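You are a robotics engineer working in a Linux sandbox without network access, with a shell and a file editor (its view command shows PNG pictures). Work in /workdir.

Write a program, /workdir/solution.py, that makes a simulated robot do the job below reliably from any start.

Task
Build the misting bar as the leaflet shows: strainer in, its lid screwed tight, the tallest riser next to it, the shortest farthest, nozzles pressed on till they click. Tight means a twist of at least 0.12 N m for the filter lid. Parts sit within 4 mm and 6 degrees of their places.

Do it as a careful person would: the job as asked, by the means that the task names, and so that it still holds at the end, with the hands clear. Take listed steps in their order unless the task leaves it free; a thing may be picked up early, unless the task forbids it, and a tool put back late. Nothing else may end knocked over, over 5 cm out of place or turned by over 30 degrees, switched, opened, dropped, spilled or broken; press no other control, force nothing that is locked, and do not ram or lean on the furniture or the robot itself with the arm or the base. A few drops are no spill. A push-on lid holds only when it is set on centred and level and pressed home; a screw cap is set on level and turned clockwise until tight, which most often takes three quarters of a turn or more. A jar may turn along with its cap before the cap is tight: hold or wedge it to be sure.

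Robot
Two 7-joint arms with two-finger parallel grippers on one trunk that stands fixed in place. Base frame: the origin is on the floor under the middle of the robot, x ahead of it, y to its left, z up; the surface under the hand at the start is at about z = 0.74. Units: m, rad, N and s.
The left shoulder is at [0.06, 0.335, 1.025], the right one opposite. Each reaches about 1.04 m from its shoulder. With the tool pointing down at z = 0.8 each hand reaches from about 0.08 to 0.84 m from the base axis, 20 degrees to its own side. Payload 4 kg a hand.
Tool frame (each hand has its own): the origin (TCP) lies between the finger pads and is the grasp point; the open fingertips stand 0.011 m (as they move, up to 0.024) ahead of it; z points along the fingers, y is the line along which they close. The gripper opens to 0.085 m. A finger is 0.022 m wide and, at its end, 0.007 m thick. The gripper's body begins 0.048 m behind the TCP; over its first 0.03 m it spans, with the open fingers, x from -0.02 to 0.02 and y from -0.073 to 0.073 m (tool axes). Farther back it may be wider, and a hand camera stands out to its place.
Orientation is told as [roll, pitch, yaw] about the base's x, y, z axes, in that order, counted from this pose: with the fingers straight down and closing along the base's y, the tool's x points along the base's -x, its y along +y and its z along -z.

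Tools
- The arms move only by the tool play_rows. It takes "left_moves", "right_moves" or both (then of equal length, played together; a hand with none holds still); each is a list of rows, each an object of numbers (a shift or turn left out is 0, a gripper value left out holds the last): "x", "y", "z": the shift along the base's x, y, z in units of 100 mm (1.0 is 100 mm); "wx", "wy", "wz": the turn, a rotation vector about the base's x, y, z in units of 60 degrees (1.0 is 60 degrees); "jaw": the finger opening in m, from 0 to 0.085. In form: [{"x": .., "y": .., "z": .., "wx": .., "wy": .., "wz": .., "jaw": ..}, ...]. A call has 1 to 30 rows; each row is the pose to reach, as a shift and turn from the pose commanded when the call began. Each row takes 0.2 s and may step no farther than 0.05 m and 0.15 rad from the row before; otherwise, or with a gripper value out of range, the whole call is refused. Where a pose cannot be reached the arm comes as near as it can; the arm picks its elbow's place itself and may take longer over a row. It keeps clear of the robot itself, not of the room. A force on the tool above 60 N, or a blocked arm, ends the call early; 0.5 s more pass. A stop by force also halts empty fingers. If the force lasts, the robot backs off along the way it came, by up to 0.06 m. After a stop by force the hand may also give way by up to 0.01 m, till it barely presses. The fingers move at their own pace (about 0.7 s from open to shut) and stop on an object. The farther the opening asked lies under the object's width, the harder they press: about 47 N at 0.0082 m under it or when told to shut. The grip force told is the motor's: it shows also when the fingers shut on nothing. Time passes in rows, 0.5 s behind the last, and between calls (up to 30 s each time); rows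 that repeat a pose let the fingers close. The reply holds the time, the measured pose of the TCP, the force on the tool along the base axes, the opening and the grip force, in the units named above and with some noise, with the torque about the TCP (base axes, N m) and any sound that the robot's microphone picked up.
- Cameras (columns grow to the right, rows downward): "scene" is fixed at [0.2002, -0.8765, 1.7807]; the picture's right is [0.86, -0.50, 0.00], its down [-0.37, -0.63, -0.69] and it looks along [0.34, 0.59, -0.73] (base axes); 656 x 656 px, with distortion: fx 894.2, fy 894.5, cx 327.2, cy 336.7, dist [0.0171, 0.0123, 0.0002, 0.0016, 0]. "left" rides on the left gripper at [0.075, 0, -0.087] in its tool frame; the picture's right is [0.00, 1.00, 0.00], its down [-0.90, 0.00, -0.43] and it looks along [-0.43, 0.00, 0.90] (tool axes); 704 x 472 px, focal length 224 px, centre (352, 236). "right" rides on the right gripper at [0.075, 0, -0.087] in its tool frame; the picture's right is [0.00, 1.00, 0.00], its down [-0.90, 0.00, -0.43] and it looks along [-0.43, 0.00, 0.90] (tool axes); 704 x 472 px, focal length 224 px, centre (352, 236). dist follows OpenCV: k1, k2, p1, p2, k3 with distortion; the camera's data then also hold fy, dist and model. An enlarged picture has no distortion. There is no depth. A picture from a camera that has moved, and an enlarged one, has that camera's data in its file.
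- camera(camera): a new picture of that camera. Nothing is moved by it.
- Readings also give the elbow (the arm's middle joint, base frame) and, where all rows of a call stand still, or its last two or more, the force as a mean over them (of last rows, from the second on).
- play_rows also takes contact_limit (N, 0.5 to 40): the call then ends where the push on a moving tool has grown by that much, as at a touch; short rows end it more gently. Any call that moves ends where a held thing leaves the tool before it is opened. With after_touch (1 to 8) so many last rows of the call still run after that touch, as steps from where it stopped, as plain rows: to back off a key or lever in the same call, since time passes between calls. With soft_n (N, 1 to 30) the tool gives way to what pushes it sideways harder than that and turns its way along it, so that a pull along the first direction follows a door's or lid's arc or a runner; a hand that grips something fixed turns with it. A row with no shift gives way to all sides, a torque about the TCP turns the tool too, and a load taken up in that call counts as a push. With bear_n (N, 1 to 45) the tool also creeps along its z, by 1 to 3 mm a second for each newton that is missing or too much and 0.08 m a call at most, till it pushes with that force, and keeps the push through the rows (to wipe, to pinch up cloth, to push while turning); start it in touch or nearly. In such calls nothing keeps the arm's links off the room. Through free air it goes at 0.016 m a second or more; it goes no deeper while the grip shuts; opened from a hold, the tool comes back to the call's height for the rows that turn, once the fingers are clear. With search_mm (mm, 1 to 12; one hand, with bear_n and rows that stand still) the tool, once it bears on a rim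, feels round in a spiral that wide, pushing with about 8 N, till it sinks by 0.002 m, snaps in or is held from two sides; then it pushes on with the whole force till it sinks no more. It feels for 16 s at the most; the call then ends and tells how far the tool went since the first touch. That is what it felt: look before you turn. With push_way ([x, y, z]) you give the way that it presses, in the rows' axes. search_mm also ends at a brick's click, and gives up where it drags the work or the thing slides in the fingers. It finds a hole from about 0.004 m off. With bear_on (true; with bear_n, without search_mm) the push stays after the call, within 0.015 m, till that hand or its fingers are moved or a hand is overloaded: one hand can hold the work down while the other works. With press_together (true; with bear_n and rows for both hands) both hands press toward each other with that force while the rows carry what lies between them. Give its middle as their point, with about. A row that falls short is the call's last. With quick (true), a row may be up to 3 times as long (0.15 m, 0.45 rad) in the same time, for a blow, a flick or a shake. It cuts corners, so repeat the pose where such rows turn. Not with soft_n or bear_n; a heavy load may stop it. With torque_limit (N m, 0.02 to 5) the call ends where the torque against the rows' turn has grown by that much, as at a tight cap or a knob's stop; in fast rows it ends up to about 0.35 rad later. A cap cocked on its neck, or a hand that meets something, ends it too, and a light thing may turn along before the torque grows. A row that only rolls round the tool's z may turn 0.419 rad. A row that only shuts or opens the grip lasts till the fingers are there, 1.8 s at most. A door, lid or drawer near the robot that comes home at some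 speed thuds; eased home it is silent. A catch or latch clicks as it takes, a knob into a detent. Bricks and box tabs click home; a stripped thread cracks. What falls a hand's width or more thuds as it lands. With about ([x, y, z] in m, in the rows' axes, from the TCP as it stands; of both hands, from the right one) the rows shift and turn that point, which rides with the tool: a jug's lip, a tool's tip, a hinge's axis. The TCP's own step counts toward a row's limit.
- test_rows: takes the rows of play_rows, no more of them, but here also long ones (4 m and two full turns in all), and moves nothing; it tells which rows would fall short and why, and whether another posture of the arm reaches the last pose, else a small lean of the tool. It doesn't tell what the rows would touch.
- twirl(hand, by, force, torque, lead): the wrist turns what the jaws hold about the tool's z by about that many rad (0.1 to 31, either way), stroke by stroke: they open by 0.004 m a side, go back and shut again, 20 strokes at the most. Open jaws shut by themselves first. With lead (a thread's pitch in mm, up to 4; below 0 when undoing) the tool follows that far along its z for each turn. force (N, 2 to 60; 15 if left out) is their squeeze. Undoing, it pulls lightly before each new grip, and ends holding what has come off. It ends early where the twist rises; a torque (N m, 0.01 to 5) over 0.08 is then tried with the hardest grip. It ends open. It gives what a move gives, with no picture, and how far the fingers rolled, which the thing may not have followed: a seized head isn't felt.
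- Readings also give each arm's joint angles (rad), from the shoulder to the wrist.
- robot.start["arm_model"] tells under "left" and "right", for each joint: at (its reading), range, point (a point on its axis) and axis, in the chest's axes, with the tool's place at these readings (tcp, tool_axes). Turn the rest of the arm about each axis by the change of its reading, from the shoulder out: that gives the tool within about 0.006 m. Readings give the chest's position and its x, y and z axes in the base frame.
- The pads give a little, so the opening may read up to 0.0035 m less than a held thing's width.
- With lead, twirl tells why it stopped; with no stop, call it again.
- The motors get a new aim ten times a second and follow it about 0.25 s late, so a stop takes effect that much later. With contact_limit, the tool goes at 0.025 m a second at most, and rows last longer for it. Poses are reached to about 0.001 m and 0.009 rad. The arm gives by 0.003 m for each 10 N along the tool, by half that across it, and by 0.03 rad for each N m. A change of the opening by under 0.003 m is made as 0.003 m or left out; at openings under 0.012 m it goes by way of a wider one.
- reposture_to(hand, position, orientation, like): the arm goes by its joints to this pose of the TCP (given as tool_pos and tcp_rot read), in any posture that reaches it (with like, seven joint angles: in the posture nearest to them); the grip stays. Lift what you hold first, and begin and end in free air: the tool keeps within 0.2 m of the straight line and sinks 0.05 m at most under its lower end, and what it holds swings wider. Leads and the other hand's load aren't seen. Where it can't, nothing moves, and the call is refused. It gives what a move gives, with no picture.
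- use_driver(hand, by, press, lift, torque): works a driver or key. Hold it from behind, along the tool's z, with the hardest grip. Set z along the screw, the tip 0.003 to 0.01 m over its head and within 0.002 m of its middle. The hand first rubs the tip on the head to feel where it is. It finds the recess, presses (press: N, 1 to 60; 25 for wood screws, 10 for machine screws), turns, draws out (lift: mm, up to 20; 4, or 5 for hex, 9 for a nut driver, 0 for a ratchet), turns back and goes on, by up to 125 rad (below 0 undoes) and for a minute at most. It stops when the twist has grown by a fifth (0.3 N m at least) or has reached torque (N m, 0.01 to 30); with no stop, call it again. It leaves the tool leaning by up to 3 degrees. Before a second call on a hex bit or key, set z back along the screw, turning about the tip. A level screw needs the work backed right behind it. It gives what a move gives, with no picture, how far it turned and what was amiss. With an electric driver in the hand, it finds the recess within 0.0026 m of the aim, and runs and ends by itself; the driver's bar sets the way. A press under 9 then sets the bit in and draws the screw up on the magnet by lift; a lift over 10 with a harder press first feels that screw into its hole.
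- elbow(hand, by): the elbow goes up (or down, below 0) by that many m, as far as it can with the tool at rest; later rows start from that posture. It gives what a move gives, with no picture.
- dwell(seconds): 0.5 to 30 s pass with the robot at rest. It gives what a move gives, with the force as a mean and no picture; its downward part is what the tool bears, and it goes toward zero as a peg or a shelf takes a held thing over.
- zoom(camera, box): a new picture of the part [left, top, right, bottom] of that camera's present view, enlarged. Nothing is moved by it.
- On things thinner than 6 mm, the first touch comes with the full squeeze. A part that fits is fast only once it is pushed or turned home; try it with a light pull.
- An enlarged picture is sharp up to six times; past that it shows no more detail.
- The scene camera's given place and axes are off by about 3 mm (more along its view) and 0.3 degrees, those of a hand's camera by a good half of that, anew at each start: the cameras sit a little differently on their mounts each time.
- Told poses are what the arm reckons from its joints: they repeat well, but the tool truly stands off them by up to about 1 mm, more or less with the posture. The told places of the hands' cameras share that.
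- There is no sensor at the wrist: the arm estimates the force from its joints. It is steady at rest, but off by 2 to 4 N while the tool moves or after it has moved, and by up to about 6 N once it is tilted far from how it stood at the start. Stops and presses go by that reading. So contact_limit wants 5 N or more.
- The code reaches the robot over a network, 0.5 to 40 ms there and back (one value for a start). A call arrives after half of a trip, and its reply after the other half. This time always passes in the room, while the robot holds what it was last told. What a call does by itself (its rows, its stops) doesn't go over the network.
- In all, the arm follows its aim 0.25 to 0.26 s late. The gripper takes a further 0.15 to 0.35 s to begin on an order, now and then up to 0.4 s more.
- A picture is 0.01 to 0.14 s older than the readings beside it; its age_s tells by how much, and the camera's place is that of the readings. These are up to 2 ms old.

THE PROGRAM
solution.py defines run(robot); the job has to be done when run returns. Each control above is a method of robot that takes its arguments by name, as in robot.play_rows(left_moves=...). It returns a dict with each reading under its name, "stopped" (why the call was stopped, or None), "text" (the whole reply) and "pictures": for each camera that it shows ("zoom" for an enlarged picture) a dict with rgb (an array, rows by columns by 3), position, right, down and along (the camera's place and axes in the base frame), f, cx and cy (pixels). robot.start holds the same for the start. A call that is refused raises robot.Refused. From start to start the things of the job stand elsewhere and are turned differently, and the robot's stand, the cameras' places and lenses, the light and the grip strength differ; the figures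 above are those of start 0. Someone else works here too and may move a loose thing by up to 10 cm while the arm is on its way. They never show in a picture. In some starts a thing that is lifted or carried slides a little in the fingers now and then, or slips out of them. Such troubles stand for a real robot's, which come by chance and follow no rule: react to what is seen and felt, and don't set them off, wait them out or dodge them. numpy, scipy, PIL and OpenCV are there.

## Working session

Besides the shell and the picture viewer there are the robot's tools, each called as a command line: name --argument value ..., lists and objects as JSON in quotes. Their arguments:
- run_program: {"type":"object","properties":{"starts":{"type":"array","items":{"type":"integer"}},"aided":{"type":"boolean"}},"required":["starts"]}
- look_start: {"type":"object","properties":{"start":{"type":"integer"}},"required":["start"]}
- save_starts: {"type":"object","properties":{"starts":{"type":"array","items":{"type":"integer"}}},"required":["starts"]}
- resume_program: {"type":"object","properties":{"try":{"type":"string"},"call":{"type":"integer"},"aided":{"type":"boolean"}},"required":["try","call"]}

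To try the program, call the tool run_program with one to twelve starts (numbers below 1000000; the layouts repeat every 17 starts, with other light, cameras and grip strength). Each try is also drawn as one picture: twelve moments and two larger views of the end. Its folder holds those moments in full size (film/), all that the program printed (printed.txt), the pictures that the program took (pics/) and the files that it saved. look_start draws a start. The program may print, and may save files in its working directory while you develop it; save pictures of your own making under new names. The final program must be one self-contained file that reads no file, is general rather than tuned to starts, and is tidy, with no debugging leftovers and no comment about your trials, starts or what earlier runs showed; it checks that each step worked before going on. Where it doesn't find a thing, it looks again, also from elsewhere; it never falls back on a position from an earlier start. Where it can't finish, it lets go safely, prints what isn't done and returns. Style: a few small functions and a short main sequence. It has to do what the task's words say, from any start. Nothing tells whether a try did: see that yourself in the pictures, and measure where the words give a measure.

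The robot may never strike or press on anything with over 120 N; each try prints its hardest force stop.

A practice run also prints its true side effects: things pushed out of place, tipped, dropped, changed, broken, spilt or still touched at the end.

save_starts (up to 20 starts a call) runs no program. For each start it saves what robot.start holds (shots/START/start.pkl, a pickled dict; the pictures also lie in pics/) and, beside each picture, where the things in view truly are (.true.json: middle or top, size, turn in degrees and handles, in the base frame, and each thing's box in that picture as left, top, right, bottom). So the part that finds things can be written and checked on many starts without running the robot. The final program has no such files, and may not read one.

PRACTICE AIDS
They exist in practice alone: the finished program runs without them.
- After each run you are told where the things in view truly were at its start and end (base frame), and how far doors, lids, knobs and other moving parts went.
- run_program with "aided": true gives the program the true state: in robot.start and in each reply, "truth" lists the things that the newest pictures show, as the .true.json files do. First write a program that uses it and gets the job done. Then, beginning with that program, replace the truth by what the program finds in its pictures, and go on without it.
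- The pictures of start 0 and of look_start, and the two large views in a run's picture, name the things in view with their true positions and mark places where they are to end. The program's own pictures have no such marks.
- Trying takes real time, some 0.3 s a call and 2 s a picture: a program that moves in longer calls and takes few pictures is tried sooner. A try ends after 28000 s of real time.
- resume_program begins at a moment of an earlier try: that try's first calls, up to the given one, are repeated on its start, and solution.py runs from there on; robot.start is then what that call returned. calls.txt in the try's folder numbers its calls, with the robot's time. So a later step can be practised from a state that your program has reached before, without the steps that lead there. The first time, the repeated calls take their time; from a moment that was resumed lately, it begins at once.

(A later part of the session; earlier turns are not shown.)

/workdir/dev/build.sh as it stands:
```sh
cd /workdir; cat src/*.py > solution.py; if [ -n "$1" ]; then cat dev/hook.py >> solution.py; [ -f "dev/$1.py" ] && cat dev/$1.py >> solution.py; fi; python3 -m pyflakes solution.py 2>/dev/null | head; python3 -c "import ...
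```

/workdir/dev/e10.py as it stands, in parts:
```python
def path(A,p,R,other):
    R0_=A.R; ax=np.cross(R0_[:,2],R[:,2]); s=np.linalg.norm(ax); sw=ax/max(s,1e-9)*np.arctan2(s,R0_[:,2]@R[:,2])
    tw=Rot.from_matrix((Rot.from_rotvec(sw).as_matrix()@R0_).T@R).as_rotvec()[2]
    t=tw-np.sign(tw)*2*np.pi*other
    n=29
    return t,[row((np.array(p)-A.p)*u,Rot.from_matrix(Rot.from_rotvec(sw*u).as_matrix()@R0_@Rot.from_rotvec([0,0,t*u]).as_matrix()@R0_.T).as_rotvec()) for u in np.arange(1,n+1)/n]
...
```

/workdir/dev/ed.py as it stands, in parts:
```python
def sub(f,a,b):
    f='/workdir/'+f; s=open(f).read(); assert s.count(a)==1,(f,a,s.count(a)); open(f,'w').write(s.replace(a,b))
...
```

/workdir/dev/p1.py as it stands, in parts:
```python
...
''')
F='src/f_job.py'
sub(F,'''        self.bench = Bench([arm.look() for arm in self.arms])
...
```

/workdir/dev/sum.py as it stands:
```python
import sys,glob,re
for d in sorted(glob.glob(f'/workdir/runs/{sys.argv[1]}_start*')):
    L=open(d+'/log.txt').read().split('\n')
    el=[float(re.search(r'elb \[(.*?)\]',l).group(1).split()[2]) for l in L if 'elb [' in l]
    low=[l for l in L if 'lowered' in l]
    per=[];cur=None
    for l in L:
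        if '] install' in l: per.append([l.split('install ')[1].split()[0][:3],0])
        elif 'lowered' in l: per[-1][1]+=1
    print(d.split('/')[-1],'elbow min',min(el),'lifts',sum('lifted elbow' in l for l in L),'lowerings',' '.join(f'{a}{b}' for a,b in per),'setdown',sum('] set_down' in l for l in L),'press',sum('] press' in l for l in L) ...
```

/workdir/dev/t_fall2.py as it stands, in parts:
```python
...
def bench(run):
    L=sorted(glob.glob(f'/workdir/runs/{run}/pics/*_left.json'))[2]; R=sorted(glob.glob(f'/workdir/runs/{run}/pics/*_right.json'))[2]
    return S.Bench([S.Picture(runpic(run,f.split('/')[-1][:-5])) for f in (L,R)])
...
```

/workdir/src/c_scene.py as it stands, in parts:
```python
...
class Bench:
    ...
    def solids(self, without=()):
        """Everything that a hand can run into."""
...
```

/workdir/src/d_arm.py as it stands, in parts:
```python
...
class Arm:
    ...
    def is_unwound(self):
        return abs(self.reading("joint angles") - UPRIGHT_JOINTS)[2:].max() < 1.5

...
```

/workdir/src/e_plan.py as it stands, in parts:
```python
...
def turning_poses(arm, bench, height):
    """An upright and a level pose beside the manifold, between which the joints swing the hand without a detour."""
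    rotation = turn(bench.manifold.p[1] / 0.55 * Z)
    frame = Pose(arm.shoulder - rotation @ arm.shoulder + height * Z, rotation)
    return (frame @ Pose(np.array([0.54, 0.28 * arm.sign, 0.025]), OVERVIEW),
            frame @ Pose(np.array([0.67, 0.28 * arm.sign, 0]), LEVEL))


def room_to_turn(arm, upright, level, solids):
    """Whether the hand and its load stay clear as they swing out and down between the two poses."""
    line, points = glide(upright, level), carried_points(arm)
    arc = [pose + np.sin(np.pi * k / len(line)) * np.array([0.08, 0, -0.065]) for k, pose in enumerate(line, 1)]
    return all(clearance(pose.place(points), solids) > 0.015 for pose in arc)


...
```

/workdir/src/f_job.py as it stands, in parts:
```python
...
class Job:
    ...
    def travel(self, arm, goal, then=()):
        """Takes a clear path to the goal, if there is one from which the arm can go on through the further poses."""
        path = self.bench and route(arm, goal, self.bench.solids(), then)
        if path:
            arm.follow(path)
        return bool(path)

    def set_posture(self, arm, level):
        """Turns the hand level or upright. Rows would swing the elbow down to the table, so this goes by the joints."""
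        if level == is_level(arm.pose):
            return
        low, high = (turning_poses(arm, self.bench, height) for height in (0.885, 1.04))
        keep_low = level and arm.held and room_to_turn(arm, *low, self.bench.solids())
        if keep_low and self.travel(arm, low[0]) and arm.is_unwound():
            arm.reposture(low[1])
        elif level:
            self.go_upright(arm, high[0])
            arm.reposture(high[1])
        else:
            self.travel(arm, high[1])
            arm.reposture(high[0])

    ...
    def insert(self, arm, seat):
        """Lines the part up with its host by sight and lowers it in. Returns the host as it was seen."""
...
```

```bash
cd /workdir && cat src/b_vision.py
```

```text
# ---------------------------------------------------------------- pictures

def ramp(value, low, high):
    return np.clip((value - low) / (high - low), 0, 1)


class Picture:
    def __init__(self, data, held=None):
        self.held = held
        self.rgb = data["rgb"].astype(np.float32)
        self.eye = np.array(data["position"])
        self.axes = np.array([data["right"], data["down"], data["along"]])
        self.f, self.centre = data["f"], np.array([data["cx"], data["cy"]])

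    def project(self, points):
        local = (points - self.eye) @ self.axes.T
        return self.centre + self.f * local[..., :2] / np.maximum(local[..., 2:], MM)

    def pixel(self, point):
        """The width in metres that a pixel covers at this point."""
        return max((point - self.eye) @ self.axes[2], MM) / self.f

    def shows(self, points):
        """Which of the points lie within the picture and not behind a part in the hand."""
        where = self.project(points)
        inside = ((where > 3) & (where < np.array(self.rgb.shape[1::-1]) - 3)).all(-1)
        if self.held is None:
            return inside
        rays = points[:, None] + (self.eye - points[:, None]) * np.linspace(0, 1, 60)[:, None]
        return inside & (self.held.solid.distance(rays).min(1) > 1.5 * MM)

    def sample(self, image, points):
        """The image's values at a 2-d array of points, NaN outside it."""
        where = (self.project(points) - 0.5).astype(np.float32)
        return cv2.remap(image, where, None, cv2.INTER_LINEAR, borderValue=(np.nan,) * 4)

    @cached_property
    def tone(self):
        return cv2.GaussianBlur(self.rgb, (0, 0), 1.0)

    @cached_property
    def colours(self):
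        """For each colour that matters, how much every pixel looks like it, from 0 to 1."""
        total = self.rgb.sum(-1) + 10
        r, g, b = np.moveaxis(self.rgb, -1, 0) / total
        green, warm, light = 2 * g - r - b, r - b, total / 775
        plain, grey = ramp(green, 0.11, 0.06), ramp(abs(green), 0.1, 0.05) * ramp(abs(warm), 0.14, 0.06)
        blue, window = ramp(warm, -0.09, -0.16), np.ones((17, 17))
        thin_and_cool = cv2.morphologyEx(cv2.blur(-warm - green, (3, 3)), cv2.MORPH_TOPHAT, window)
        ground = cv2.morphologyEx(light, cv2.MORPH_CLOSE, window)
        dim_on_white = ramp(light / ground, 0.93, 0.85) * ramp(light / ground, 0.4, 0.55) * ramp(ground, 0.58, 0.71)
        return {"board": 1 - plain, "lid": ramp(green, 0.18, 0.25), "red": ramp(green, -0.05, -0.11), "blue": blue,
                "brass": ramp(warm, 0.18, 0.3), "grey": grey, "light": light * plain, "white": self.rgb.min(-1) / 255,
                "rod": np.maximum(ramp(thin_and_cool, 0.03, 0.09) * (1 - blue), dim_on_white * grey)}


def outline(part, picture):
    """Points on the edges of a part that the picture can show, and the ways across these edges."""
    frame, corners = part.frame, part.shape.corners
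    view = frame.local(picture.eye)
    rows = [(r, z, a, 0, 0, 1) for r, z in corners if r > 0 for a in around(int(16 + 2 * r / MM))]
    for (r1, z1), (r2, z2) in zip(corners, corners[1:]):
        if z2 - z1 < MM:
            continue
        slope = (r2 - r1) / (z2 - z1)
        cosine = (r1 + slope * (view[2] - z1)) / (np.hypot(*view[:2]) + 1e-9)
        if abs(cosine) < 1:
            rows += [(r1 + slope * (z - z1), z, np.arctan2(view[1], view[0]) + side * np.arccos(cosine), slope, 1, 0)
                     for z in np.arange(z1 + 0.6 * MM, z2, 1.5 * MM) for side in (-1, 1)]
    r, z, a, outward, upward, sideways = np.array(rows).T
    cos, sin = np.cos(a), np.sin(a)
    points = np.c_[r * cos, r * sin, z]
    tangents = np.c_[outward * cos - sideways * sin, outward * sin + sideways * cos, upward]
    sight = unit(view - points)
    rays = points[:, None] + sight[:, None] * np.geomspace(0.3 * MM, 0.15, 40)[:, None]
    shown = (z > part.hidden) & ~part.shape.contains(rays).any(1)
    points, across = frame.place(points), unit(np.cross(tangents, sight)) @ frame.R.T
    shown &= picture.shows(points)
    return points[shown], across[shown]


def edge_offsets(picture, points, across, reach):
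    """How far from each point the picture has its edge, and how clear that edge is."""
    offsets, step = np.linspace(-reach, reach, 21, retstep=True)
    tones = picture.sample(picture.tone, points[:, None] + across[:, None] * offsets[:, None])
    slope = np.nan_to_num(np.linalg.norm(tones[:, 2:] - tones[:, :-2], axis=-1))
    before, here, after = slope[:, :-2], slope[:, 1:-1], slope[:, 2:]
    peaks = here * ((here > before) & (here >= after)) * np.exp(-2 * (offsets[2:-2] / reach) ** 2)
    best = np.arange(len(points)), peaks.argmax(1)
    fine = 0.5 * (before - after)[best] / np.minimum((before - 2 * here + after)[best], -1e-6)
    span = min(2 * step / picture.pixel(points.mean(0)), 2.5)
    contrast = here[best] / span / np.sqrt(np.nan_to_num(tones[:, 10]).mean(-1) + 10)
    return offsets[2:-2][best[1]] + step * fine.clip(-1, 1), (peaks[best] > 0) * ramp(contrast, 0.1, 0.6)


def fit(guess, pictures, loose, reach):
    """Moves a part till its outline lies on the pictures' edges, and scores the match from 0 to 1.

    `loose` tells how far off the guess may be in x, y, z and in lean; edges are sought within `reach` of it.
    """
    part, drift = guess, np.zeros(6)
    stiffness = np.diag(1 / np.array([*loose, loose[3], loose[3]]) ** 2)
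    for stage in np.minimum(np.linspace(0, 1.3, 12), 1):
        normal, right, matches = stiffness.copy(), -stiffness @ drift, []
        for picture in pictures:
            pixel = picture.pixel(part.middle)
            width = reach ** (1 - stage) * (4 * pixel) ** stage
            points, across = outline(part, picture)
            if len(points) < 8:
                continue
            offset, clear = edge_offsets(picture, points, across, width)
            levers = np.c_[across, np.cross(points - part.middle, across)]
            weighted = levers.T * clear / (1 + (4 * offset / width) ** 2) * 3 / width ** 2
            normal += weighted @ levers
            right += weighted @ offset
            matches.extend(clear * np.exp(-(offset / max(1.5 * pixel, 0.3 * MM)) ** 2))
        step = np.linalg.solve(normal, right)
        drift += step
        part = part.turned(turn(step[3:]), part.middle).shifted(step[:3])
    return replace(part, score=sum(matches) / (len(matches) + 10))


def slide_to_colours(guesses, picture, reach=20):
    """Shifts each guess across the picture to where its colours match best, and scores that."""
    shape = guesses[0].shape
    cell = shape.radius / 20 / picture.pixel(guesses[0].middle)
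    corners = np.vstack([picture.project(g.surface()) for g in guesses])
    origin, size = corners.min(0), (np.ptp(corners, axis=0) / cell).astype(int) + 2
    grid = np.float32(origin + cell * np.mgrid[-reach:size[0] + reach, -reach:size[1] + reach].T - 0.5)
    seen = [weight * (cv2.remap(picture.colours[colour], grid, None, cv2.INTER_LINEAR, borderValue=0.35) - 0.4)
            for colour, _, _, weight in shape.bands]
    for guess in guesses:
        canvas, level = np.full(size[::-1], -1, np.int16), guess.frame.local(picture.eye)[2] / MM
        for k in np.argsort([-abs((low + high) / 2 - level) for _, low, high, _ in shape.bands]):
            points = (picture.project(guess.surface(*np.array(shape.bands[k][1:3]) * MM)) - origin) / cell
            cv2.fillConvexPoly(canvas, cv2.convexHull(np.round(points).astype(np.int32)), int(k))
        gain = sum(cv2.matchTemplate(view, np.float32(canvas == k), cv2.TM_CCORR) for k, view in enumerate(seen))
        _, best, _, at = cv2.minMaxLoc(gain)
        shift = (np.array(at) - reach) * cell * picture.pixel(guess.middle) @ picture.axes[:2]
        yield replace(guess.shifted(shift), score=best / 1000)


def slide_to_edges(guesses, picture, reach):
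    """Shifts each guess across the picture to the few places where its outline covers edges best, and scores that."""
    step = max(picture.pixel(guesses[0].middle), reach / 30, 0.4 * MM)
    ticks = np.arange(-int(reach / step), int(reach / step) + 1) * step
    shifts = ticks[:, None, None] * picture.axes[0] + ticks[:, None] * picture.axes[1]
    for guess in guesses:
        points, across = outline(guess, picture)
        if len(points) < 8:
            continue
        cells = np.round(picture.project(points) * picture.pixel(guess.middle) / (1.5 * step))
        _, distinct = np.unique(cells, axis=0, return_index=True)
        one, other = (picture.sample(picture.tone, shifts.reshape(-1, 1, 3) + (points + side * across)[distinct])
                      for side in (-step, step))
        contrast = np.nan_to_num(np.linalg.norm(one - other, axis=-1) / np.sqrt(one + other + 20).mean(-1))
        score = np.float32((np.sqrt(ramp(contrast, 0.1, 1.5)) - 0.55).sum(1) / 150).reshape(shifts.shape[:2])
        peaks = np.argwhere(score == cv2.dilate(score, np.ones((3, 3))))
        for peak in sorted(map(tuple, peaks), key=lambda cell: -score[cell])[:3]:
            yield replace(guess.shifted(shifts[peak]), score=score[peak])


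def locate(guesses, picture, loose, trust=0.05, reach=0.012):
    """The best fit that can be made from the guesses. The first is the likeliest and has a head start, `trust`."""
    if guesses[0].shape.bands and guesses[0].hidden < 0:
        rough, doubt = list(slide_to_colours(guesses, picture)), max(guesses[0].shape.radius / 4, 3.5 * MM)
    else:
        rough, doubt = [replace(guesses[0], score=-1), *slide_to_edges(guesses, picture, reach)], 1.5 * MM
    chosen, least = rough[:1], max(part.score for part in rough) - 0.15
    for part in sorted(rough, key=lambda p: -p.score):
        if part.score > least and all(angle(part.axis, other.axis) > 0.3 or
                                      np.linalg.norm(part.middle - other.middle) > 0.7 * doubt for other in chosen):
            chosen.append(part)
    fits = [fit(part, [picture], loose, doubt) for part in chosen[:7]]
    return max(fits, key=lambda part: part.score + trust * (part is fits[0]))


CELL = 2 * MM
GRID = np.stack(np.meshgrid(np.arange(0.14, 1.0, CELL), np.arange(-0.75, 0.75, CELL), indexing="ij"), -1)


def match(pictures, colour, z, inside, outside, yaws=(0,), where=True, apart=0.02, merge=np.fmax):
    """Yields (score, pose), best first, where on the level z a pattern has the colour and its surround has not.

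    Both are lists of rectangles: x, y, half width in x, half width in y. `merge` makes one view of the pictures.
    """
    points = np.dstack([GRID, np.full(GRID.shape[:2], z)])
    view = merge.reduce([p.sample(p.colours[colour], points) for p in pictures])
    where, view = where & np.isfinite(view), np.nan_to_num(view)
    cells = int(max(np.hypot(abs(x) + u, abs(y) + v) for x, y, u, v in outside) / CELL)
    offsets = np.moveaxis(np.mgrid[-cells:cells + 1, -cells:cells + 1], 0, -1) * CELL
    best, best_yaw = np.full(view.shape, -np.inf), np.zeros(view.shape)
    for yaw in yaws:
        local = offsets @ turn(yaw * Z)[:2, :2]
        inner, outer = (np.max([ramp((box[2:] - abs(local - box[:2])).min(-1), -CELL / 2, CELL / 2)
                                for box in boxes], 0) for boxes in (inside, outside))
        outer *= 1 - inner
        score = cv2.filter2D(view, -1, inner / inner.sum() - outer / outer.sum())
        best_yaw[score > best] = yaw
        best = np.maximum(best, score)
    best[~where] = -np.inf
    while True:
        cell = np.unravel_index(best.argmax(), best.shape)
        yield best[cell], Pose(points[cell], turn(best_yaw[cell] * Z))
        best[np.linalg.norm(GRID - GRID[cell], axis=-1) < apart] = -np.inf


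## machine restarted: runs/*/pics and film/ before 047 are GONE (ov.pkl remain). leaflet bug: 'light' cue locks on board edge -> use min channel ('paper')
## leaflet: white + fmin done in src
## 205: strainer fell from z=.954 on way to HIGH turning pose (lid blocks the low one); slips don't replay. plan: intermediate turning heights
```

```bash
cd /workdir && cat dev/ed.py && python3 - <<'E'
import sys; sys.path.insert(0,'dev')
from ed import sub
sub('src/f_job.py','''        low, high = (turning_poses(arm, self.bench, height) for height in (0.885, 1.04))
        keep_low = level and arm.held and room_to_turn(arm, *low, self.bench.solids())
        if keep_low and self.travel(arm, low[0]) and arm.is_unwound():
''','''        *lower, high = (turning_poses(arm, self.bench, height) for height in (0.885, 0.9, 0.915, 0.93, 1.04))
        low = level and arm.held and next((way for way in lower if room_to_turn(arm, *way, self.bench.solids())), None)
        if low and self.travel(arm, low[0]) and arm.is_unwound():
''')
E
sh dev/build.sh dbg; awk 'length>120' src/*.py
```

```text
def sub(f,a,b):
    f='/workdir/'+f; s=open(f).read(); assert s.count(a)==1,(f,a,s.count(a)); open(f,'w').write(s.replace(a,b))
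def cut(F,a,b,new):
    F='/workdir/'+F; s=open(F).read(); i=s.index(a); j=s.index(b,i) if b else len(s); open(F,'w').write(s[:i]+new+s[j:])
1594 solution.py
```

run_program --starts '[205,201,1,14,18,31]' --aided true

```text
start 205: the program ran to its end; ended at 695 s after 489 calls; force stops 0; side effects: none; picture: runs/050_start205/film.png
truly, at the start (base frame, m): strainer middle [0.503, 0.223, 0.755], turned -95.0 degrees; tall riser middle [0.68, -0.217, 0.827], turned -90.0 degrees; medium riser middle [0.74, -0.217, 0.812], turned -90.0 degrees; short riser middle [0.62, -0.217, 0.797], turned -90.0 degrees; filter lid middle [0.728, 0.301, 0.769], turned 51.0 degrees; mist nozzle middle [0.584, -0.264, 0.762], turned 47.0 degrees; mist nozzle middle [0.685, -0.312, 0.762], turned 16.0 degrees; mist nozzle middle [0.728, -0.279, 0.762], turned 49.0 degrees; mist manifold middle [0.68, -0.001, 0.789], turned -90.0 degrees; green potting board middle [0.67, -0.002, 0.76], turned -90.0 degrees
truly, at the end (base frame, m): strainer middle [0.681, 0.094, 0.815], turned 23.0 degrees; tall riser middle [0.681, 0.014, 0.86], turned -73.0 degrees; medium riser middle [0.682, -0.051, 0.845], turned -80.0 degrees; short riser middle [0.682, -0.116, 0.83], turned -81.0 degrees; filter lid middle [0.681, 0.094, 0.829], turned 33.0 degrees; mist nozzle middle [0.682, -0.051, 0.903], turned -168.0 degrees; mist nozzle middle [0.681, 0.014, 0.933], turned -158.0 degrees; mist nozzle middle [0.682, -0.116, 0.873], turned -107.0 degrees
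The misting bar is built.

start 201: the program ran to its end; ended at 901 s after 618 calls; force stops 0; side effects: none; picture: runs/050_start201/film.png
truly, at the start (base frame, m): strainer middle [0.454, 0.253, 0.754], turned -97.0 degrees; tall riser middle [0.63, -0.167, 0.827], turned -90.0 degrees; medium riser middle [0.69, -0.167, 0.812], turned -90.0 degrees; short riser middle [0.57, -0.167, 0.797], turned -90.0 degrees; filter lid middle [0.687, 0.302, 0.769], turned -23.0 degrees; mist nozzle middle [0.567, -0.207, 0.762], turned -23.0 degrees; mist nozzle middle [0.71, -0.299, 0.751], turned 100.0 degrees; mist nozzle middle [0.79, -0.217, 0.751], turned -153.0 degrees; mist manifold middle [0.63, 0.05, 0.789], turned -90.0 degrees; green potting board middle [0.62, 0.048, 0.76], turned -90.0 degrees
truly, at the end (base frame, m): strainer middle [0.63, 0.144, 0.815], turned -17.0 degrees; tall riser middle [0.631, 0.064, 0.86], turned -78.0 degrees; medium riser middle [0.631, -0.001, 0.845], turned -74.0 degrees; short riser middle [0.631, -0.066, 0.83], turned -66.0 degrees; filter lid middle [0.631, 0.144, 0.829], turned -34.0 degrees; mist nozzle middle [0.631, 0.064, 0.933], turned 152.0 degrees; mist nozzle middle [0.631, -0.066, 0.873], turned 132.0 degrees; mist nozzle middle [0.631, -0.001, 0.903], turned 14.0 degrees
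Trying again: the left arm stopped: stopped in row 15 (left hand): the held thing left the tool; the commanded pose is now the measured one
Trying again: the left arm stopped: stopped in row 13 (left hand): the held thing left the tool; the commanded pose is now the measured one
Trying again: the fingers missed the filter lid
The misting bar is built.

start 1: the program ran to its end; ended at 619 s after 411 calls; force stops 0; side effects: none; picture: runs/050_start1/film.png
truly, at the start (base frame, m): strainer middle [0.503, 0.223, 0.755], turned -95.0 degrees; tall riser middle [0.68, -0.217, 0.827], turned -90.0 degrees; medium riser middle [0.74, -0.217, 0.812], turned -90.0 degrees; short riser middle [0.62, -0.217, 0.797], turned -90.0 degrees; filter lid middle [0.728, 0.301, 0.769], turned 52.0 degrees; mist nozzle middle [0.584, -0.264, 0.762], turned 47.0 degrees; mist nozzle middle [0.686, -0.312, 0.762], turned 17.0 degrees; mist nozzle middle [0.728, -0.279, 0.762], turned 50.0 degrees; mist manifold middle [0.68, 0.0, 0.789], turned -90.0 degrees; green potting board middle [0.67, -0.002, 0.76], turned -90.0 degrees
truly, at the end (base frame, m): strainer middle [0.682, 0.094, 0.815], turned 22.0 degrees; tall riser middle [0.681, 0.014, 0.86], turned -66.0 degrees; medium riser middle [0.681, -0.051, 0.845], turned -80.0 degrees; short riser middle [0.681, -0.116, 0.83], turned -83.0 degrees; filter lid middle [0.681, 0.094, 0.829], turned 33.0 degrees; mist nozzle middle [0.681, -0.051, 0.903], turned -109.0 degrees; mist nozzle middle [0.681, 0.014, 0.933], turned -146.0 degrees; mist nozzle middle [0.681, -0.116, 0.873], turned -108.0 degrees
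The misting bar is built.

start 14: the program ran to its end; ended at 756 s after 488 calls; force stops 0; side effects: none; picture: runs/050_start14/film.png
truly, at the start (base frame, m): strainer middle [0.454, 0.253, 0.754], turned -97.0 degrees; tall riser middle [0.63, -0.167, 0.827], turned -90.0 degrees; medium riser middle [0.69, -0.167, 0.812], turned -90.0 degrees; short riser middle [0.57, -0.167, 0.797], turned -90.0 degrees; filter lid middle [0.687, 0.302, 0.769], turned -23.0 degrees; mist nozzle middle [0.567, -0.207, 0.762], turned -23.0 degrees; mist nozzle middle [0.71, -0.299, 0.751], turned 100.0 degrees; mist nozzle middle [0.79, -0.217, 0.751], turned -153.0 degrees; mist manifold middle [0.63, 0.05, 0.789], turned -90.0 degrees; green potting board middle [0.62, 0.048, 0.76], turned -90.0 degrees
truly, at the end (base frame, m): strainer middle [0.632, 0.144, 0.815], turned -164.0 degrees; tall riser middle [0.631, 0.064, 0.86], turned -64.0 degrees; medium riser middle [0.631, -0.001, 0.845], turned -73.0 degrees; short riser middle [0.631, -0.066, 0.83], turned -67.0 degrees; filter lid middle [0.631, 0.144, 0.829], turned -39.0 degrees; mist nozzle middle [0.631, 0.064, 0.933], turned 175.0 degrees; mist nozzle middle [0.631, -0.066, 0.873], turned -22.0 degrees; mist nozzle middle [0.631, -0.001, 0.903], turned 78.0 degrees
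The misting bar is built.

start 18: the program ran to its end; ended at 629 s after 423 calls; force stops 0; side effects: none; picture: runs/050_start18/film.png
truly, at the start (base frame, m): strainer middle [0.503, 0.223, 0.755], turned -95.0 degrees; tall riser middle [0.68, -0.217, 0.827], turned -90.0 degrees; medium riser middle [0.74, -0.217, 0.812], turned -90.0 degrees; short riser middle [0.62, -0.217, 0.797], turned -90.0 degrees; filter lid middle [0.728, 0.301, 0.769], turned 52.0 degrees; mist nozzle middle [0.584, -0.264, 0.762], turned 47.0 degrees; mist nozzle middle [0.686, -0.312, 0.762], turned 17.0 degrees; mist nozzle middle [0.728, -0.279, 0.762], turned 50.0 degrees; mist manifold middle [0.68, 0.0, 0.789], turned -90.0 degrees; green potting board middle [0.67, -0.002, 0.76], turned -90.0 degrees
truly, at the end (base frame, m): strainer middle [0.682, 0.095, 0.815], turned 21.0 degrees; tall riser middle [0.682, 0.015, 0.86], turned -68.0 degrees; medium riser middle [0.682, -0.05, 0.845], turned -82.0 degrees; short riser middle [0.682, -0.115, 0.83], turned -85.0 degrees; filter lid middle [0.681, 0.095, 0.829], turned 35.0 degrees; mist nozzle middle [0.682, -0.05, 0.903], turned -168.0 degrees; mist nozzle middle [0.682, 0.015, 0.933], turned -161.0 degrees; mist nozzle middle [0.682, -0.115, 0.873], turned -110.0 degrees
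The misting bar is built.

start 31: the program ran to its end; ended at 833 s after 555 calls; force stops 0; side effects: none; picture: runs/050_start31/film.png
truly, at the start (base frame, m): strainer middle [0.454, 0.253, 0.754], turned -97.0 degrees; tall riser middle [0.63, -0.167, 0.827], turned -90.0 degrees; medium riser middle [0.69, -0.167, 0.812], turned -90.0 degrees; short riser middle [0.57, -0.167, 0.797], turned -90.0 degrees; filter lid middle [0.687, 0.302, 0.769], turned -23.0 degrees; mist nozzle middle [0.567, -0.207, 0.762], turned -23.0 degrees; mist nozzle middle [0.71, -0.299, 0.751], turned 100.0 degrees; mist nozzle middle [0.79, -0.216, 0.751], turned -153.0 degrees; mist manifold middle [0.63, 0.05, 0.789], turned -90.0 degrees; green potting board middle [0.62, 0.048, 0.76], turned -90.0 degrees; misting bar leaflet middle [0.881, 0.067, 0.873], turned -91.0 degrees
truly, at the end (base frame, m): tall riser middle [0.631, 0.064, 0.86], turned -75.0 degrees; medium riser middle [0.631, -0.001, 0.845], turned -76.0 degrees; short riser middle [0.632, -0.066, 0.83], turned -76.0 degrees; filter lid middle [0.631, 0.144, 0.829], turned -39.0 degrees; mist nozzle middle [0.632, -0.066, 0.874], turned 33.0 degrees; mist nozzle middle [0.631, -0.001, 0.903], turned -13.0 degrees; mist nozzle middle [0.631, 0.064, 0.933], turned -19.0 degrees
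Trying again: the nozzle is no longer where it was
Trying again: the right arm stopped: stopped in row 12 (right hand): the held thing left the tool; the commanded pose is now the measured one
The misting bar is built.
```

```bash
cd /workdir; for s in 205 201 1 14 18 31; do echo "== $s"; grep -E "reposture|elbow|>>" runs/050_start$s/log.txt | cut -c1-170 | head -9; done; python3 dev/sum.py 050
```

```text
== 205
[   8.7]   act reposture_to None left p [ 550.   260.3 1049.7] q 0.33 0.27 0.21 1.57 -0.02 1.05 -0.13 F [ 0.2 -1.2 -0.4] gap 85.2 gf 0.0 elb [ 169.  299. 1430.]  
[  16.9]   act reposture_to None right p [ 550.3 -260.4 1050. ] q 0.40 0.27 0.31 1.57 -0.07 1.05 -0.08 F [0.6 1.  0.5] gap 85.2 gf 0.0 elb [ 168. -291. 1430.]  
[  67.9]   act reposture_to None left p [669.3 277.3 914.5] q 0.31 1.07 0.18 2.29 -0.22 -1.71 -0.20 F [-2.6 -2.1 -1.7] gap 28.8 gf 20.8 elb [ 413.  222. 1227.]  
[  98.0]   act reposture_to None left p [ 539.9  278.5 1065. ] q 0.33 0.23 0.27 1.57 -0.05 1.09 -0.05 F [ 0.4 -1.4 -1.3] gap 39.6 gf 0.1 elb [ 155.  303. 1434.]  
[ 496.2]   act reposture_to None right p [ 670.  -279.5  885. ] q 0.31 1.16 0.19 2.25 -0.23 -1.76 -0.23 F [ 0.6 -1.1  1.4] gap 20.4 gf 41.3 elb [ 428. -216. 1193.]  
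[ 543.8]   act reposture_to None right p [ 540.1 -280.1 1065.3] q 0.31 0.23 0.24 1.57 -0.04 1.08 -0.07 F [0.2 1.7 1.4] gap 31.2 gf 0.0 elb [ 154. -306. 1434.]  
[ 572.9]   act reposture_to None right p [ 669.7 -279.7  885.1] q 0.31 1.16 0.19 2.25 -0.24 -1.76 -0.23 F [ 1.6 -1.3  2.3] gap 20.4 gf 42.1 elb [ 428. -216. 1193.]  
[ 616.6]   act reposture_to None right p [ 539.5 -280.1 1065.4] q 0.30 0.23 0.24 1.58 -0.04 1.08 -0.07 F [1.5 0.7 0.7] gap 31.2 gf 0.0 elb [ 153. -306. 1434.]  
[ 645.9]   act reposture_to None right p [ 670. -280.  885.] q 0.31 1.16 0.19 2.25 -0.23 -1.76 -0.23 F [ 0.7 -2.2  2.8] gap 20.7 gf 41.9 elb [ 429. -216. 1192.]  
== 201
[   8.8]   act reposture_to None left p [ 549.9  260.5 1049.9] q 0.34 0.27 0.23 1.57 -0.03 1.05 -0.12 F [-2.7  0.  -0.4] gap 85.3 gf 0.1 elb [ 169.  298. 1430.]  
[  16.2]   act reposture_to None right p [ 550.1 -259.6 1049.7] q 0.38 0.27 0.28 1.57 -0.06 1.05 -0.10 F [ 0.2 -1.  -0.6] gap 85.3 gf 0.0 elb [ 169. -293. 1430.]  
[  55.3] >> Trying again: the left arm stopped: stopped in row 15 (left hand): the held thing left the tool; the commanded pose is now the measured one
[  94.0] >> Trying again: the left arm stopped: stopped in row 13 (left hand): the held thing left the tool; the commanded pose is now the measured one
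[ 144.3]   act reposture_to None left p [672.4 335.3 914.6] q 0.20 1.07 0.17 2.28 -0.21 -1.72 -0.19 F [-5.2 -0.4 -1.1] gap 28.8 gf 22.3 elb [ 423.  261. 1226.]  
[ 174.8]   act reposture_to None left p [ 543.1  323.6 1065.4] q 0.27 0.23 0.30 1.57 -0.06 1.09 -0.04 F [-0.6 -1.6 -2. ] gap 39.7 gf 0.1 elb [ 157.  309. 1434.]  
[ 193.3] >> Trying again: the fingers missed the filter lid
[ 586.5]   act reposture_to None right p [ 662.4 -224.8  884.4] q 0.41 1.16 0.18 2.25 -0.24 -1.76 -0.23 F [ 0.8 -0.2  0. ] gap 20.8 gf 45.4 elb [ 417. -183. 1191.]  
[ 654.1]   act reposture_to None right p [ 532.9 -237.1 1065.3] q 0.37 0.23 0.20 1.57 -0.03 1.08 -0.07 F [ 0.9  1.1 -0.4] gap 0.0 gf 37.3 elb [ 151. -301. 1434.]  
== 1
[   8.6]   act reposture_to None left p [ 549.4  259.6 1050.7] q 0.34 0.27 0.23 1.57 -0.03 1.05 -0.12 F [ 1.1 -3.  -0.2] gap 85.3 gf 0.0 elb [ 167.  298. 1430.]  
[  16.9]   act reposture_to None right p [ 550.  -259.7 1050.2] q 0.36 0.27 0.25 1.56 -0.04 1.06 -0.11 F [-1.1 -1.4  0. ] gap 85.3 gf 0.0 elb [ 169. -295. 1430.]  
[  68.4]   act reposture_to None left p [670.6 277.7 899.7] q 0.33 1.12 0.21 2.27 -0.23 -1.74 -0.23 F [ 0.9 -0.8  2.3] gap 28.4 gf 25.9 elb [ 420.  212. 1208.]  
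[  98.3]   act reposture_to None left p [ 539.5  278.7 1064.9] q 0.33 0.23 0.27 1.57 -0.05 1.09 -0.06 F [ 2.4 -1.7  0. ] gap 39.2 gf 0.1 elb [ 154.  304. 1434.]  
[ 427.1]   act reposture_to None right p [ 670.1 -281.7  885.1] q 0.30 1.16 0.18 2.25 -0.23 -1.76 -0.22 F [-0.8 -0.5 -4.4] gap 20.9 gf 44.6 elb [ 430. -220. 1193.]  
[ 473.1]   act reposture_to None right p [ 540.4 -281.6 1065.2] q 0.33 0.23 0.27 1.57 -0.05 1.09 -0.06 F [ 1.1 -0.5  0.9] gap 32.0 gf 0.1 elb [ 155. -304. 1434.]  
[ 502.2]   act reposture_to None right p [ 670.3 -282.   885.3] q 0.31 1.16 0.19 2.25 -0.24 -1.77 -0.23 F [-0.5 -0.5 -4.3] gap 20.9 gf 45.1 elb [ 430. -218. 1191.]  
[ 543.5]   act reposture_to None right p [ 540.3 -281.5 1065.4] q 0.30 0.23 0.24 1.57 -0.04 1.08 -0.07 F [ 0.7 -0.8  0.5] gap 32.0 gf 0.2 elb [ 154. -306. 1434.]  
[ 572.1]   act reposture_to None right p [ 670.4 -282.3  885.2] q 0.30 1.15 0.18 2.25 -0.24 -1.76 -0.22 F [ 0.2 -1.  -4.1] gap 20.9 gf 45.0 elb [ 429. -219. 1194.]  
== 14
[   8.7]   act reposture_to None left p [ 549.5  260.3 1050. ] q 0.36 0.27 0.26 1.57 -0.04 1.05 -0.11 F [ 0.9 -1.3 -1. ] gap 85.1 gf 0.1 elb [ 168.  295. 1430.]  
[  16.1]   act reposture_to None right p [ 550.  -260.4 1049.7] q 0.37 0.27 0.27 1.57 -0.05 1.06 -0.10 F [ 1.5 -0.5 -2.1] gap 85.1 gf 0.0 elb [ 169. -294. 1430.]  
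[  66.2]   act reposture_to None left p [672.6 331.4 914.8] q 0.20 1.07 0.16 2.28 -0.21 -1.72 -0.18 F [0.6 0.2 5. ] gap 28.3 gf 19.7 elb [ 423.  260. 1226.]  
[  95.3]   act reposture_to None left p [ 542.9  320.1 1065. ] q 0.27 0.23 0.30 1.58 -0.06 1.08 -0.04 F [2.  0.1 2.4] gap 39.6 gf 0.1 elb [ 155.  309. 1434.]  
[ 467.2]   act reposture_to None right p [ 661.6 -220.7  885.2] q 0.41 1.16 0.20 2.25 -0.23 -1.77 -0.24 F [ 0.3  0.7 -0.7] gap 20.5 gf 40.9 elb [ 416. -179. 1190.]  
[ 513.1]   act reposture_to None right p [ 532.6 -233.2 1065. ] q 0.41 0.23 0.25 1.58 -0.04 1.08 -0.07 F [ 1.6  0.9 -2.8] gap 31.3 gf 0.1 elb [ 150. -296. 1434.]  
[ 582.1]   act reposture_to None right p [ 661.4 -220.3  884.5] q 0.42 1.16 0.20 2.25 -0.24 -1.77 -0.24 F [ 0.1  0.6 -0.2] gap 20.7 gf 41.2 elb [ 416. -178. 1190.]  
[ 621.4]   act reposture_to None right p [ 532.4 -233.  1064.8] q 0.35 0.23 0.17 1.57 -0.02 1.09 -0.09 F [ 0.7 -1.4 -0.7] gap 32.4 gf 0.1 elb [ 153. -302. 1434.]  
[ 688.5]   act reposture_to None right p [ 661.4 -220.   884.7] q 0.42 1.16 0.19 2.25 -0.24 -1.77 -0.23 F [1.3 0.9 0.4] gap 20.7 gf 41.4 elb [ 416. -178. 1191.]  
== 18
[   8.3]   act reposture_to None left p [ 549.7  260.2 1050.1] q 0.39 0.27 0.30 1.57 -0.06 1.05 -0.08 F [-1.2  1.2 -1.4] gap 85.1 gf 0.0 elb [ 167.  292. 1430.]  
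[  15.4]   act reposture_to None right p [ 550.1 -260.2 1050. ] q 0.35 0.27 0.25 1.57 -0.04 1.05 -0.11 F [-0.3  0.9 -0.5] gap 85.1 gf 0.0 elb [ 169. -296. 1430.]  
[  66.6]   act reposture_to None left p [670.1 277.2 899.8] q 0.34 1.12 0.21 2.27 -0.24 -1.73 -0.24 F [ 2.3  5.6 -0.7] gap 28.5 gf 21.2 elb [ 419.  210. 1208.]  
[  97.7]   act reposture_to None left p [ 540.   277.9 1065.4] q 0.32 0.23 0.24 1.57 -0.04 1.09 -0.07 F [ 0.2  1.5 -1.4] gap 39.2 gf 0.1 elb [ 154.  305. 1434.]  
[ 432.8]   act reposture_to None right p [ 669.8 -280.6  885. ] q 0.32 1.16 0.19 2.25 -0.24 -1.76 -0.24 F [ 0.3 -2.9 -0.4] gap 20.3 gf 36.1 elb [ 429. -215. 1191.]  
[ 481.1]   act reposture_to None right p [ 540.2 -279.5 1064.8] q 0.30 0.23 0.23 1.57 -0.03 1.08 -0.07 F [1.9 0.6 0.2] gap 31.7 gf 0.0 elb [ 154. -307. 1434.]  
[ 510.5]   act reposture_to None right p [ 669.7 -279.8  884.9] q 0.31 1.16 0.18 2.25 -0.23 -1.76 -0.23 F [-1.  -3.2  0.1] gap 20.3 gf 36.9 elb [ 429. -218. 1192.]  
[ 556.0]   act reposture_to None right p [ 540.4 -279.7 1064.8] q 0.32 0.23 0.25 1.57 -0.04 1.09 -0.07 F [1.1 0.4 0.2] gap 31.2 gf 0.0 elb [ 155. -305. 1434.]  
[ 584.9]   act reposture_to None right p [ 669.6 -280.4  884.8] q 0.31 1.16 0.19 2.25 -0.23 -1.77 -0.23 F [-0.5 -0.8 -0.1] gap 20.8 gf 37.2 elb [ 430. -217. 1191.]  
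== 31
[   8.6]   act reposture_to None left p [ 549.6  259.6 1050.3] q 0.40 0.27 0.31 1.57 -0.05 1.06 -0.09 F [-0.3  1.6  0.5] gap 85.1 gf 0.1 elb [ 168.  290. 1430.]  
[  15.9]   act reposture_to None right p [ 550.2 -260.1 1050.2] q 0.34 0.27 0.22 1.56 -0.03 1.06 -0.11 F [ 3.2  3.1 -1. ] gap 85.1 gf 0.0 elb [ 170. -298. 1430.]  
[  65.5]   act reposture_to None left p [672.5 337.9 914.7] q 0.20 1.07 0.17 2.28 -0.21 -1.72 -0.19 F [-2.2  3.6  1.7] gap 28.3 gf 28.2 elb [ 423.  263. 1226.]  
[  95.6]   act reposture_to None left p [ 542.8  325.5 1064.6] q 0.27 0.23 0.30 1.58 -0.06 1.08 -0.05 F [-0.4  0.8  0.9] gap 39.1 gf 0.0 elb [ 156.  310. 1434.]  
[ 475.3] >> Trying again: the nozzle is no longer where it was
[ 546.7]   act reposture_to None right p [ 662.4 -226.6  885. ] q 0.41 1.16 0.20 2.25 -0.24 -1.76 -0.24 F [4.2 1.  0.1] gap 20.7 gf 48.7 elb [ 416. -181. 1192.]  
[ 590.7]   act reposture_to None right p [ 533.8 -238.2 1065.4] q 0.40 0.23 0.25 1.57 -0.04 1.09 -0.06 F [2.1 1.3 0.3] gap 32.0 gf 0.1 elb [ 152. -297. 1434.]  
[ 658.1]   act reposture_to None right p [ 662.6 -226.5  884.8] q 0.41 1.16 0.20 2.25 -0.23 -1.76 -0.24 F [5.  2.5 0.6] gap 20.7 gf 48.7 elb [ 416. -182. 1193.]  
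[ 700.2]   act reposture_to None right p [ 533.6 -238.3 1065.5] q 0.39 0.23 0.24 1.57 -0.04 1.08 -0.07 F [ 1.6  2.5 -1.3] gap 32.0 gf 0.0 elb [ 151. -298. 1434.]  
050_start1 elbow min 1191.0 lifts 0 lowerings str1 lid1 tal1 med1 sho1 noz2 noz2 noz2 setdown 0 press 1 took-no 0 18.8] cpu 70.369301528
050_start14 elbow min 1161.0 lifts 0 lowerings str1 lid1 tal1 med1 sho1 noz2 noz2 noz2 setdown 3 press 2 took-no 0 55.9] cpu 90.059253061
050_start18 elbow min 1188.0 lifts 0 lowerings str1 lid1 tal1 med1 sho1 noz2 noz2 noz2 setdown 0 press 1 took-no 0 28.5] cpu 68.465984147
050_start201 elbow min 1098.0 lifts 0 lowerings str0 str0 str1 lid0 lid1 tal1 med1 sho1 noz2 noz2 noz2 setdown 3 press 3 took-no 0 0.7] cpu 115.149436354
050_start205 elbow min 1189.0 lifts 0 lowerings str1 lid10 tal1 med1 sho1 noz2 noz2 noz2 setdown 0 press 1 took-no 0 95.2] cpu 70.794430581
050_start31 elbow min 1125.0 lifts 0 lowerings str1 lid5 tal1 med1 sho1 noz0 noz2 noz2 noz0 noz2 setdown 3 press 1 took-no 0 32.8] cpu 102.33695837
```

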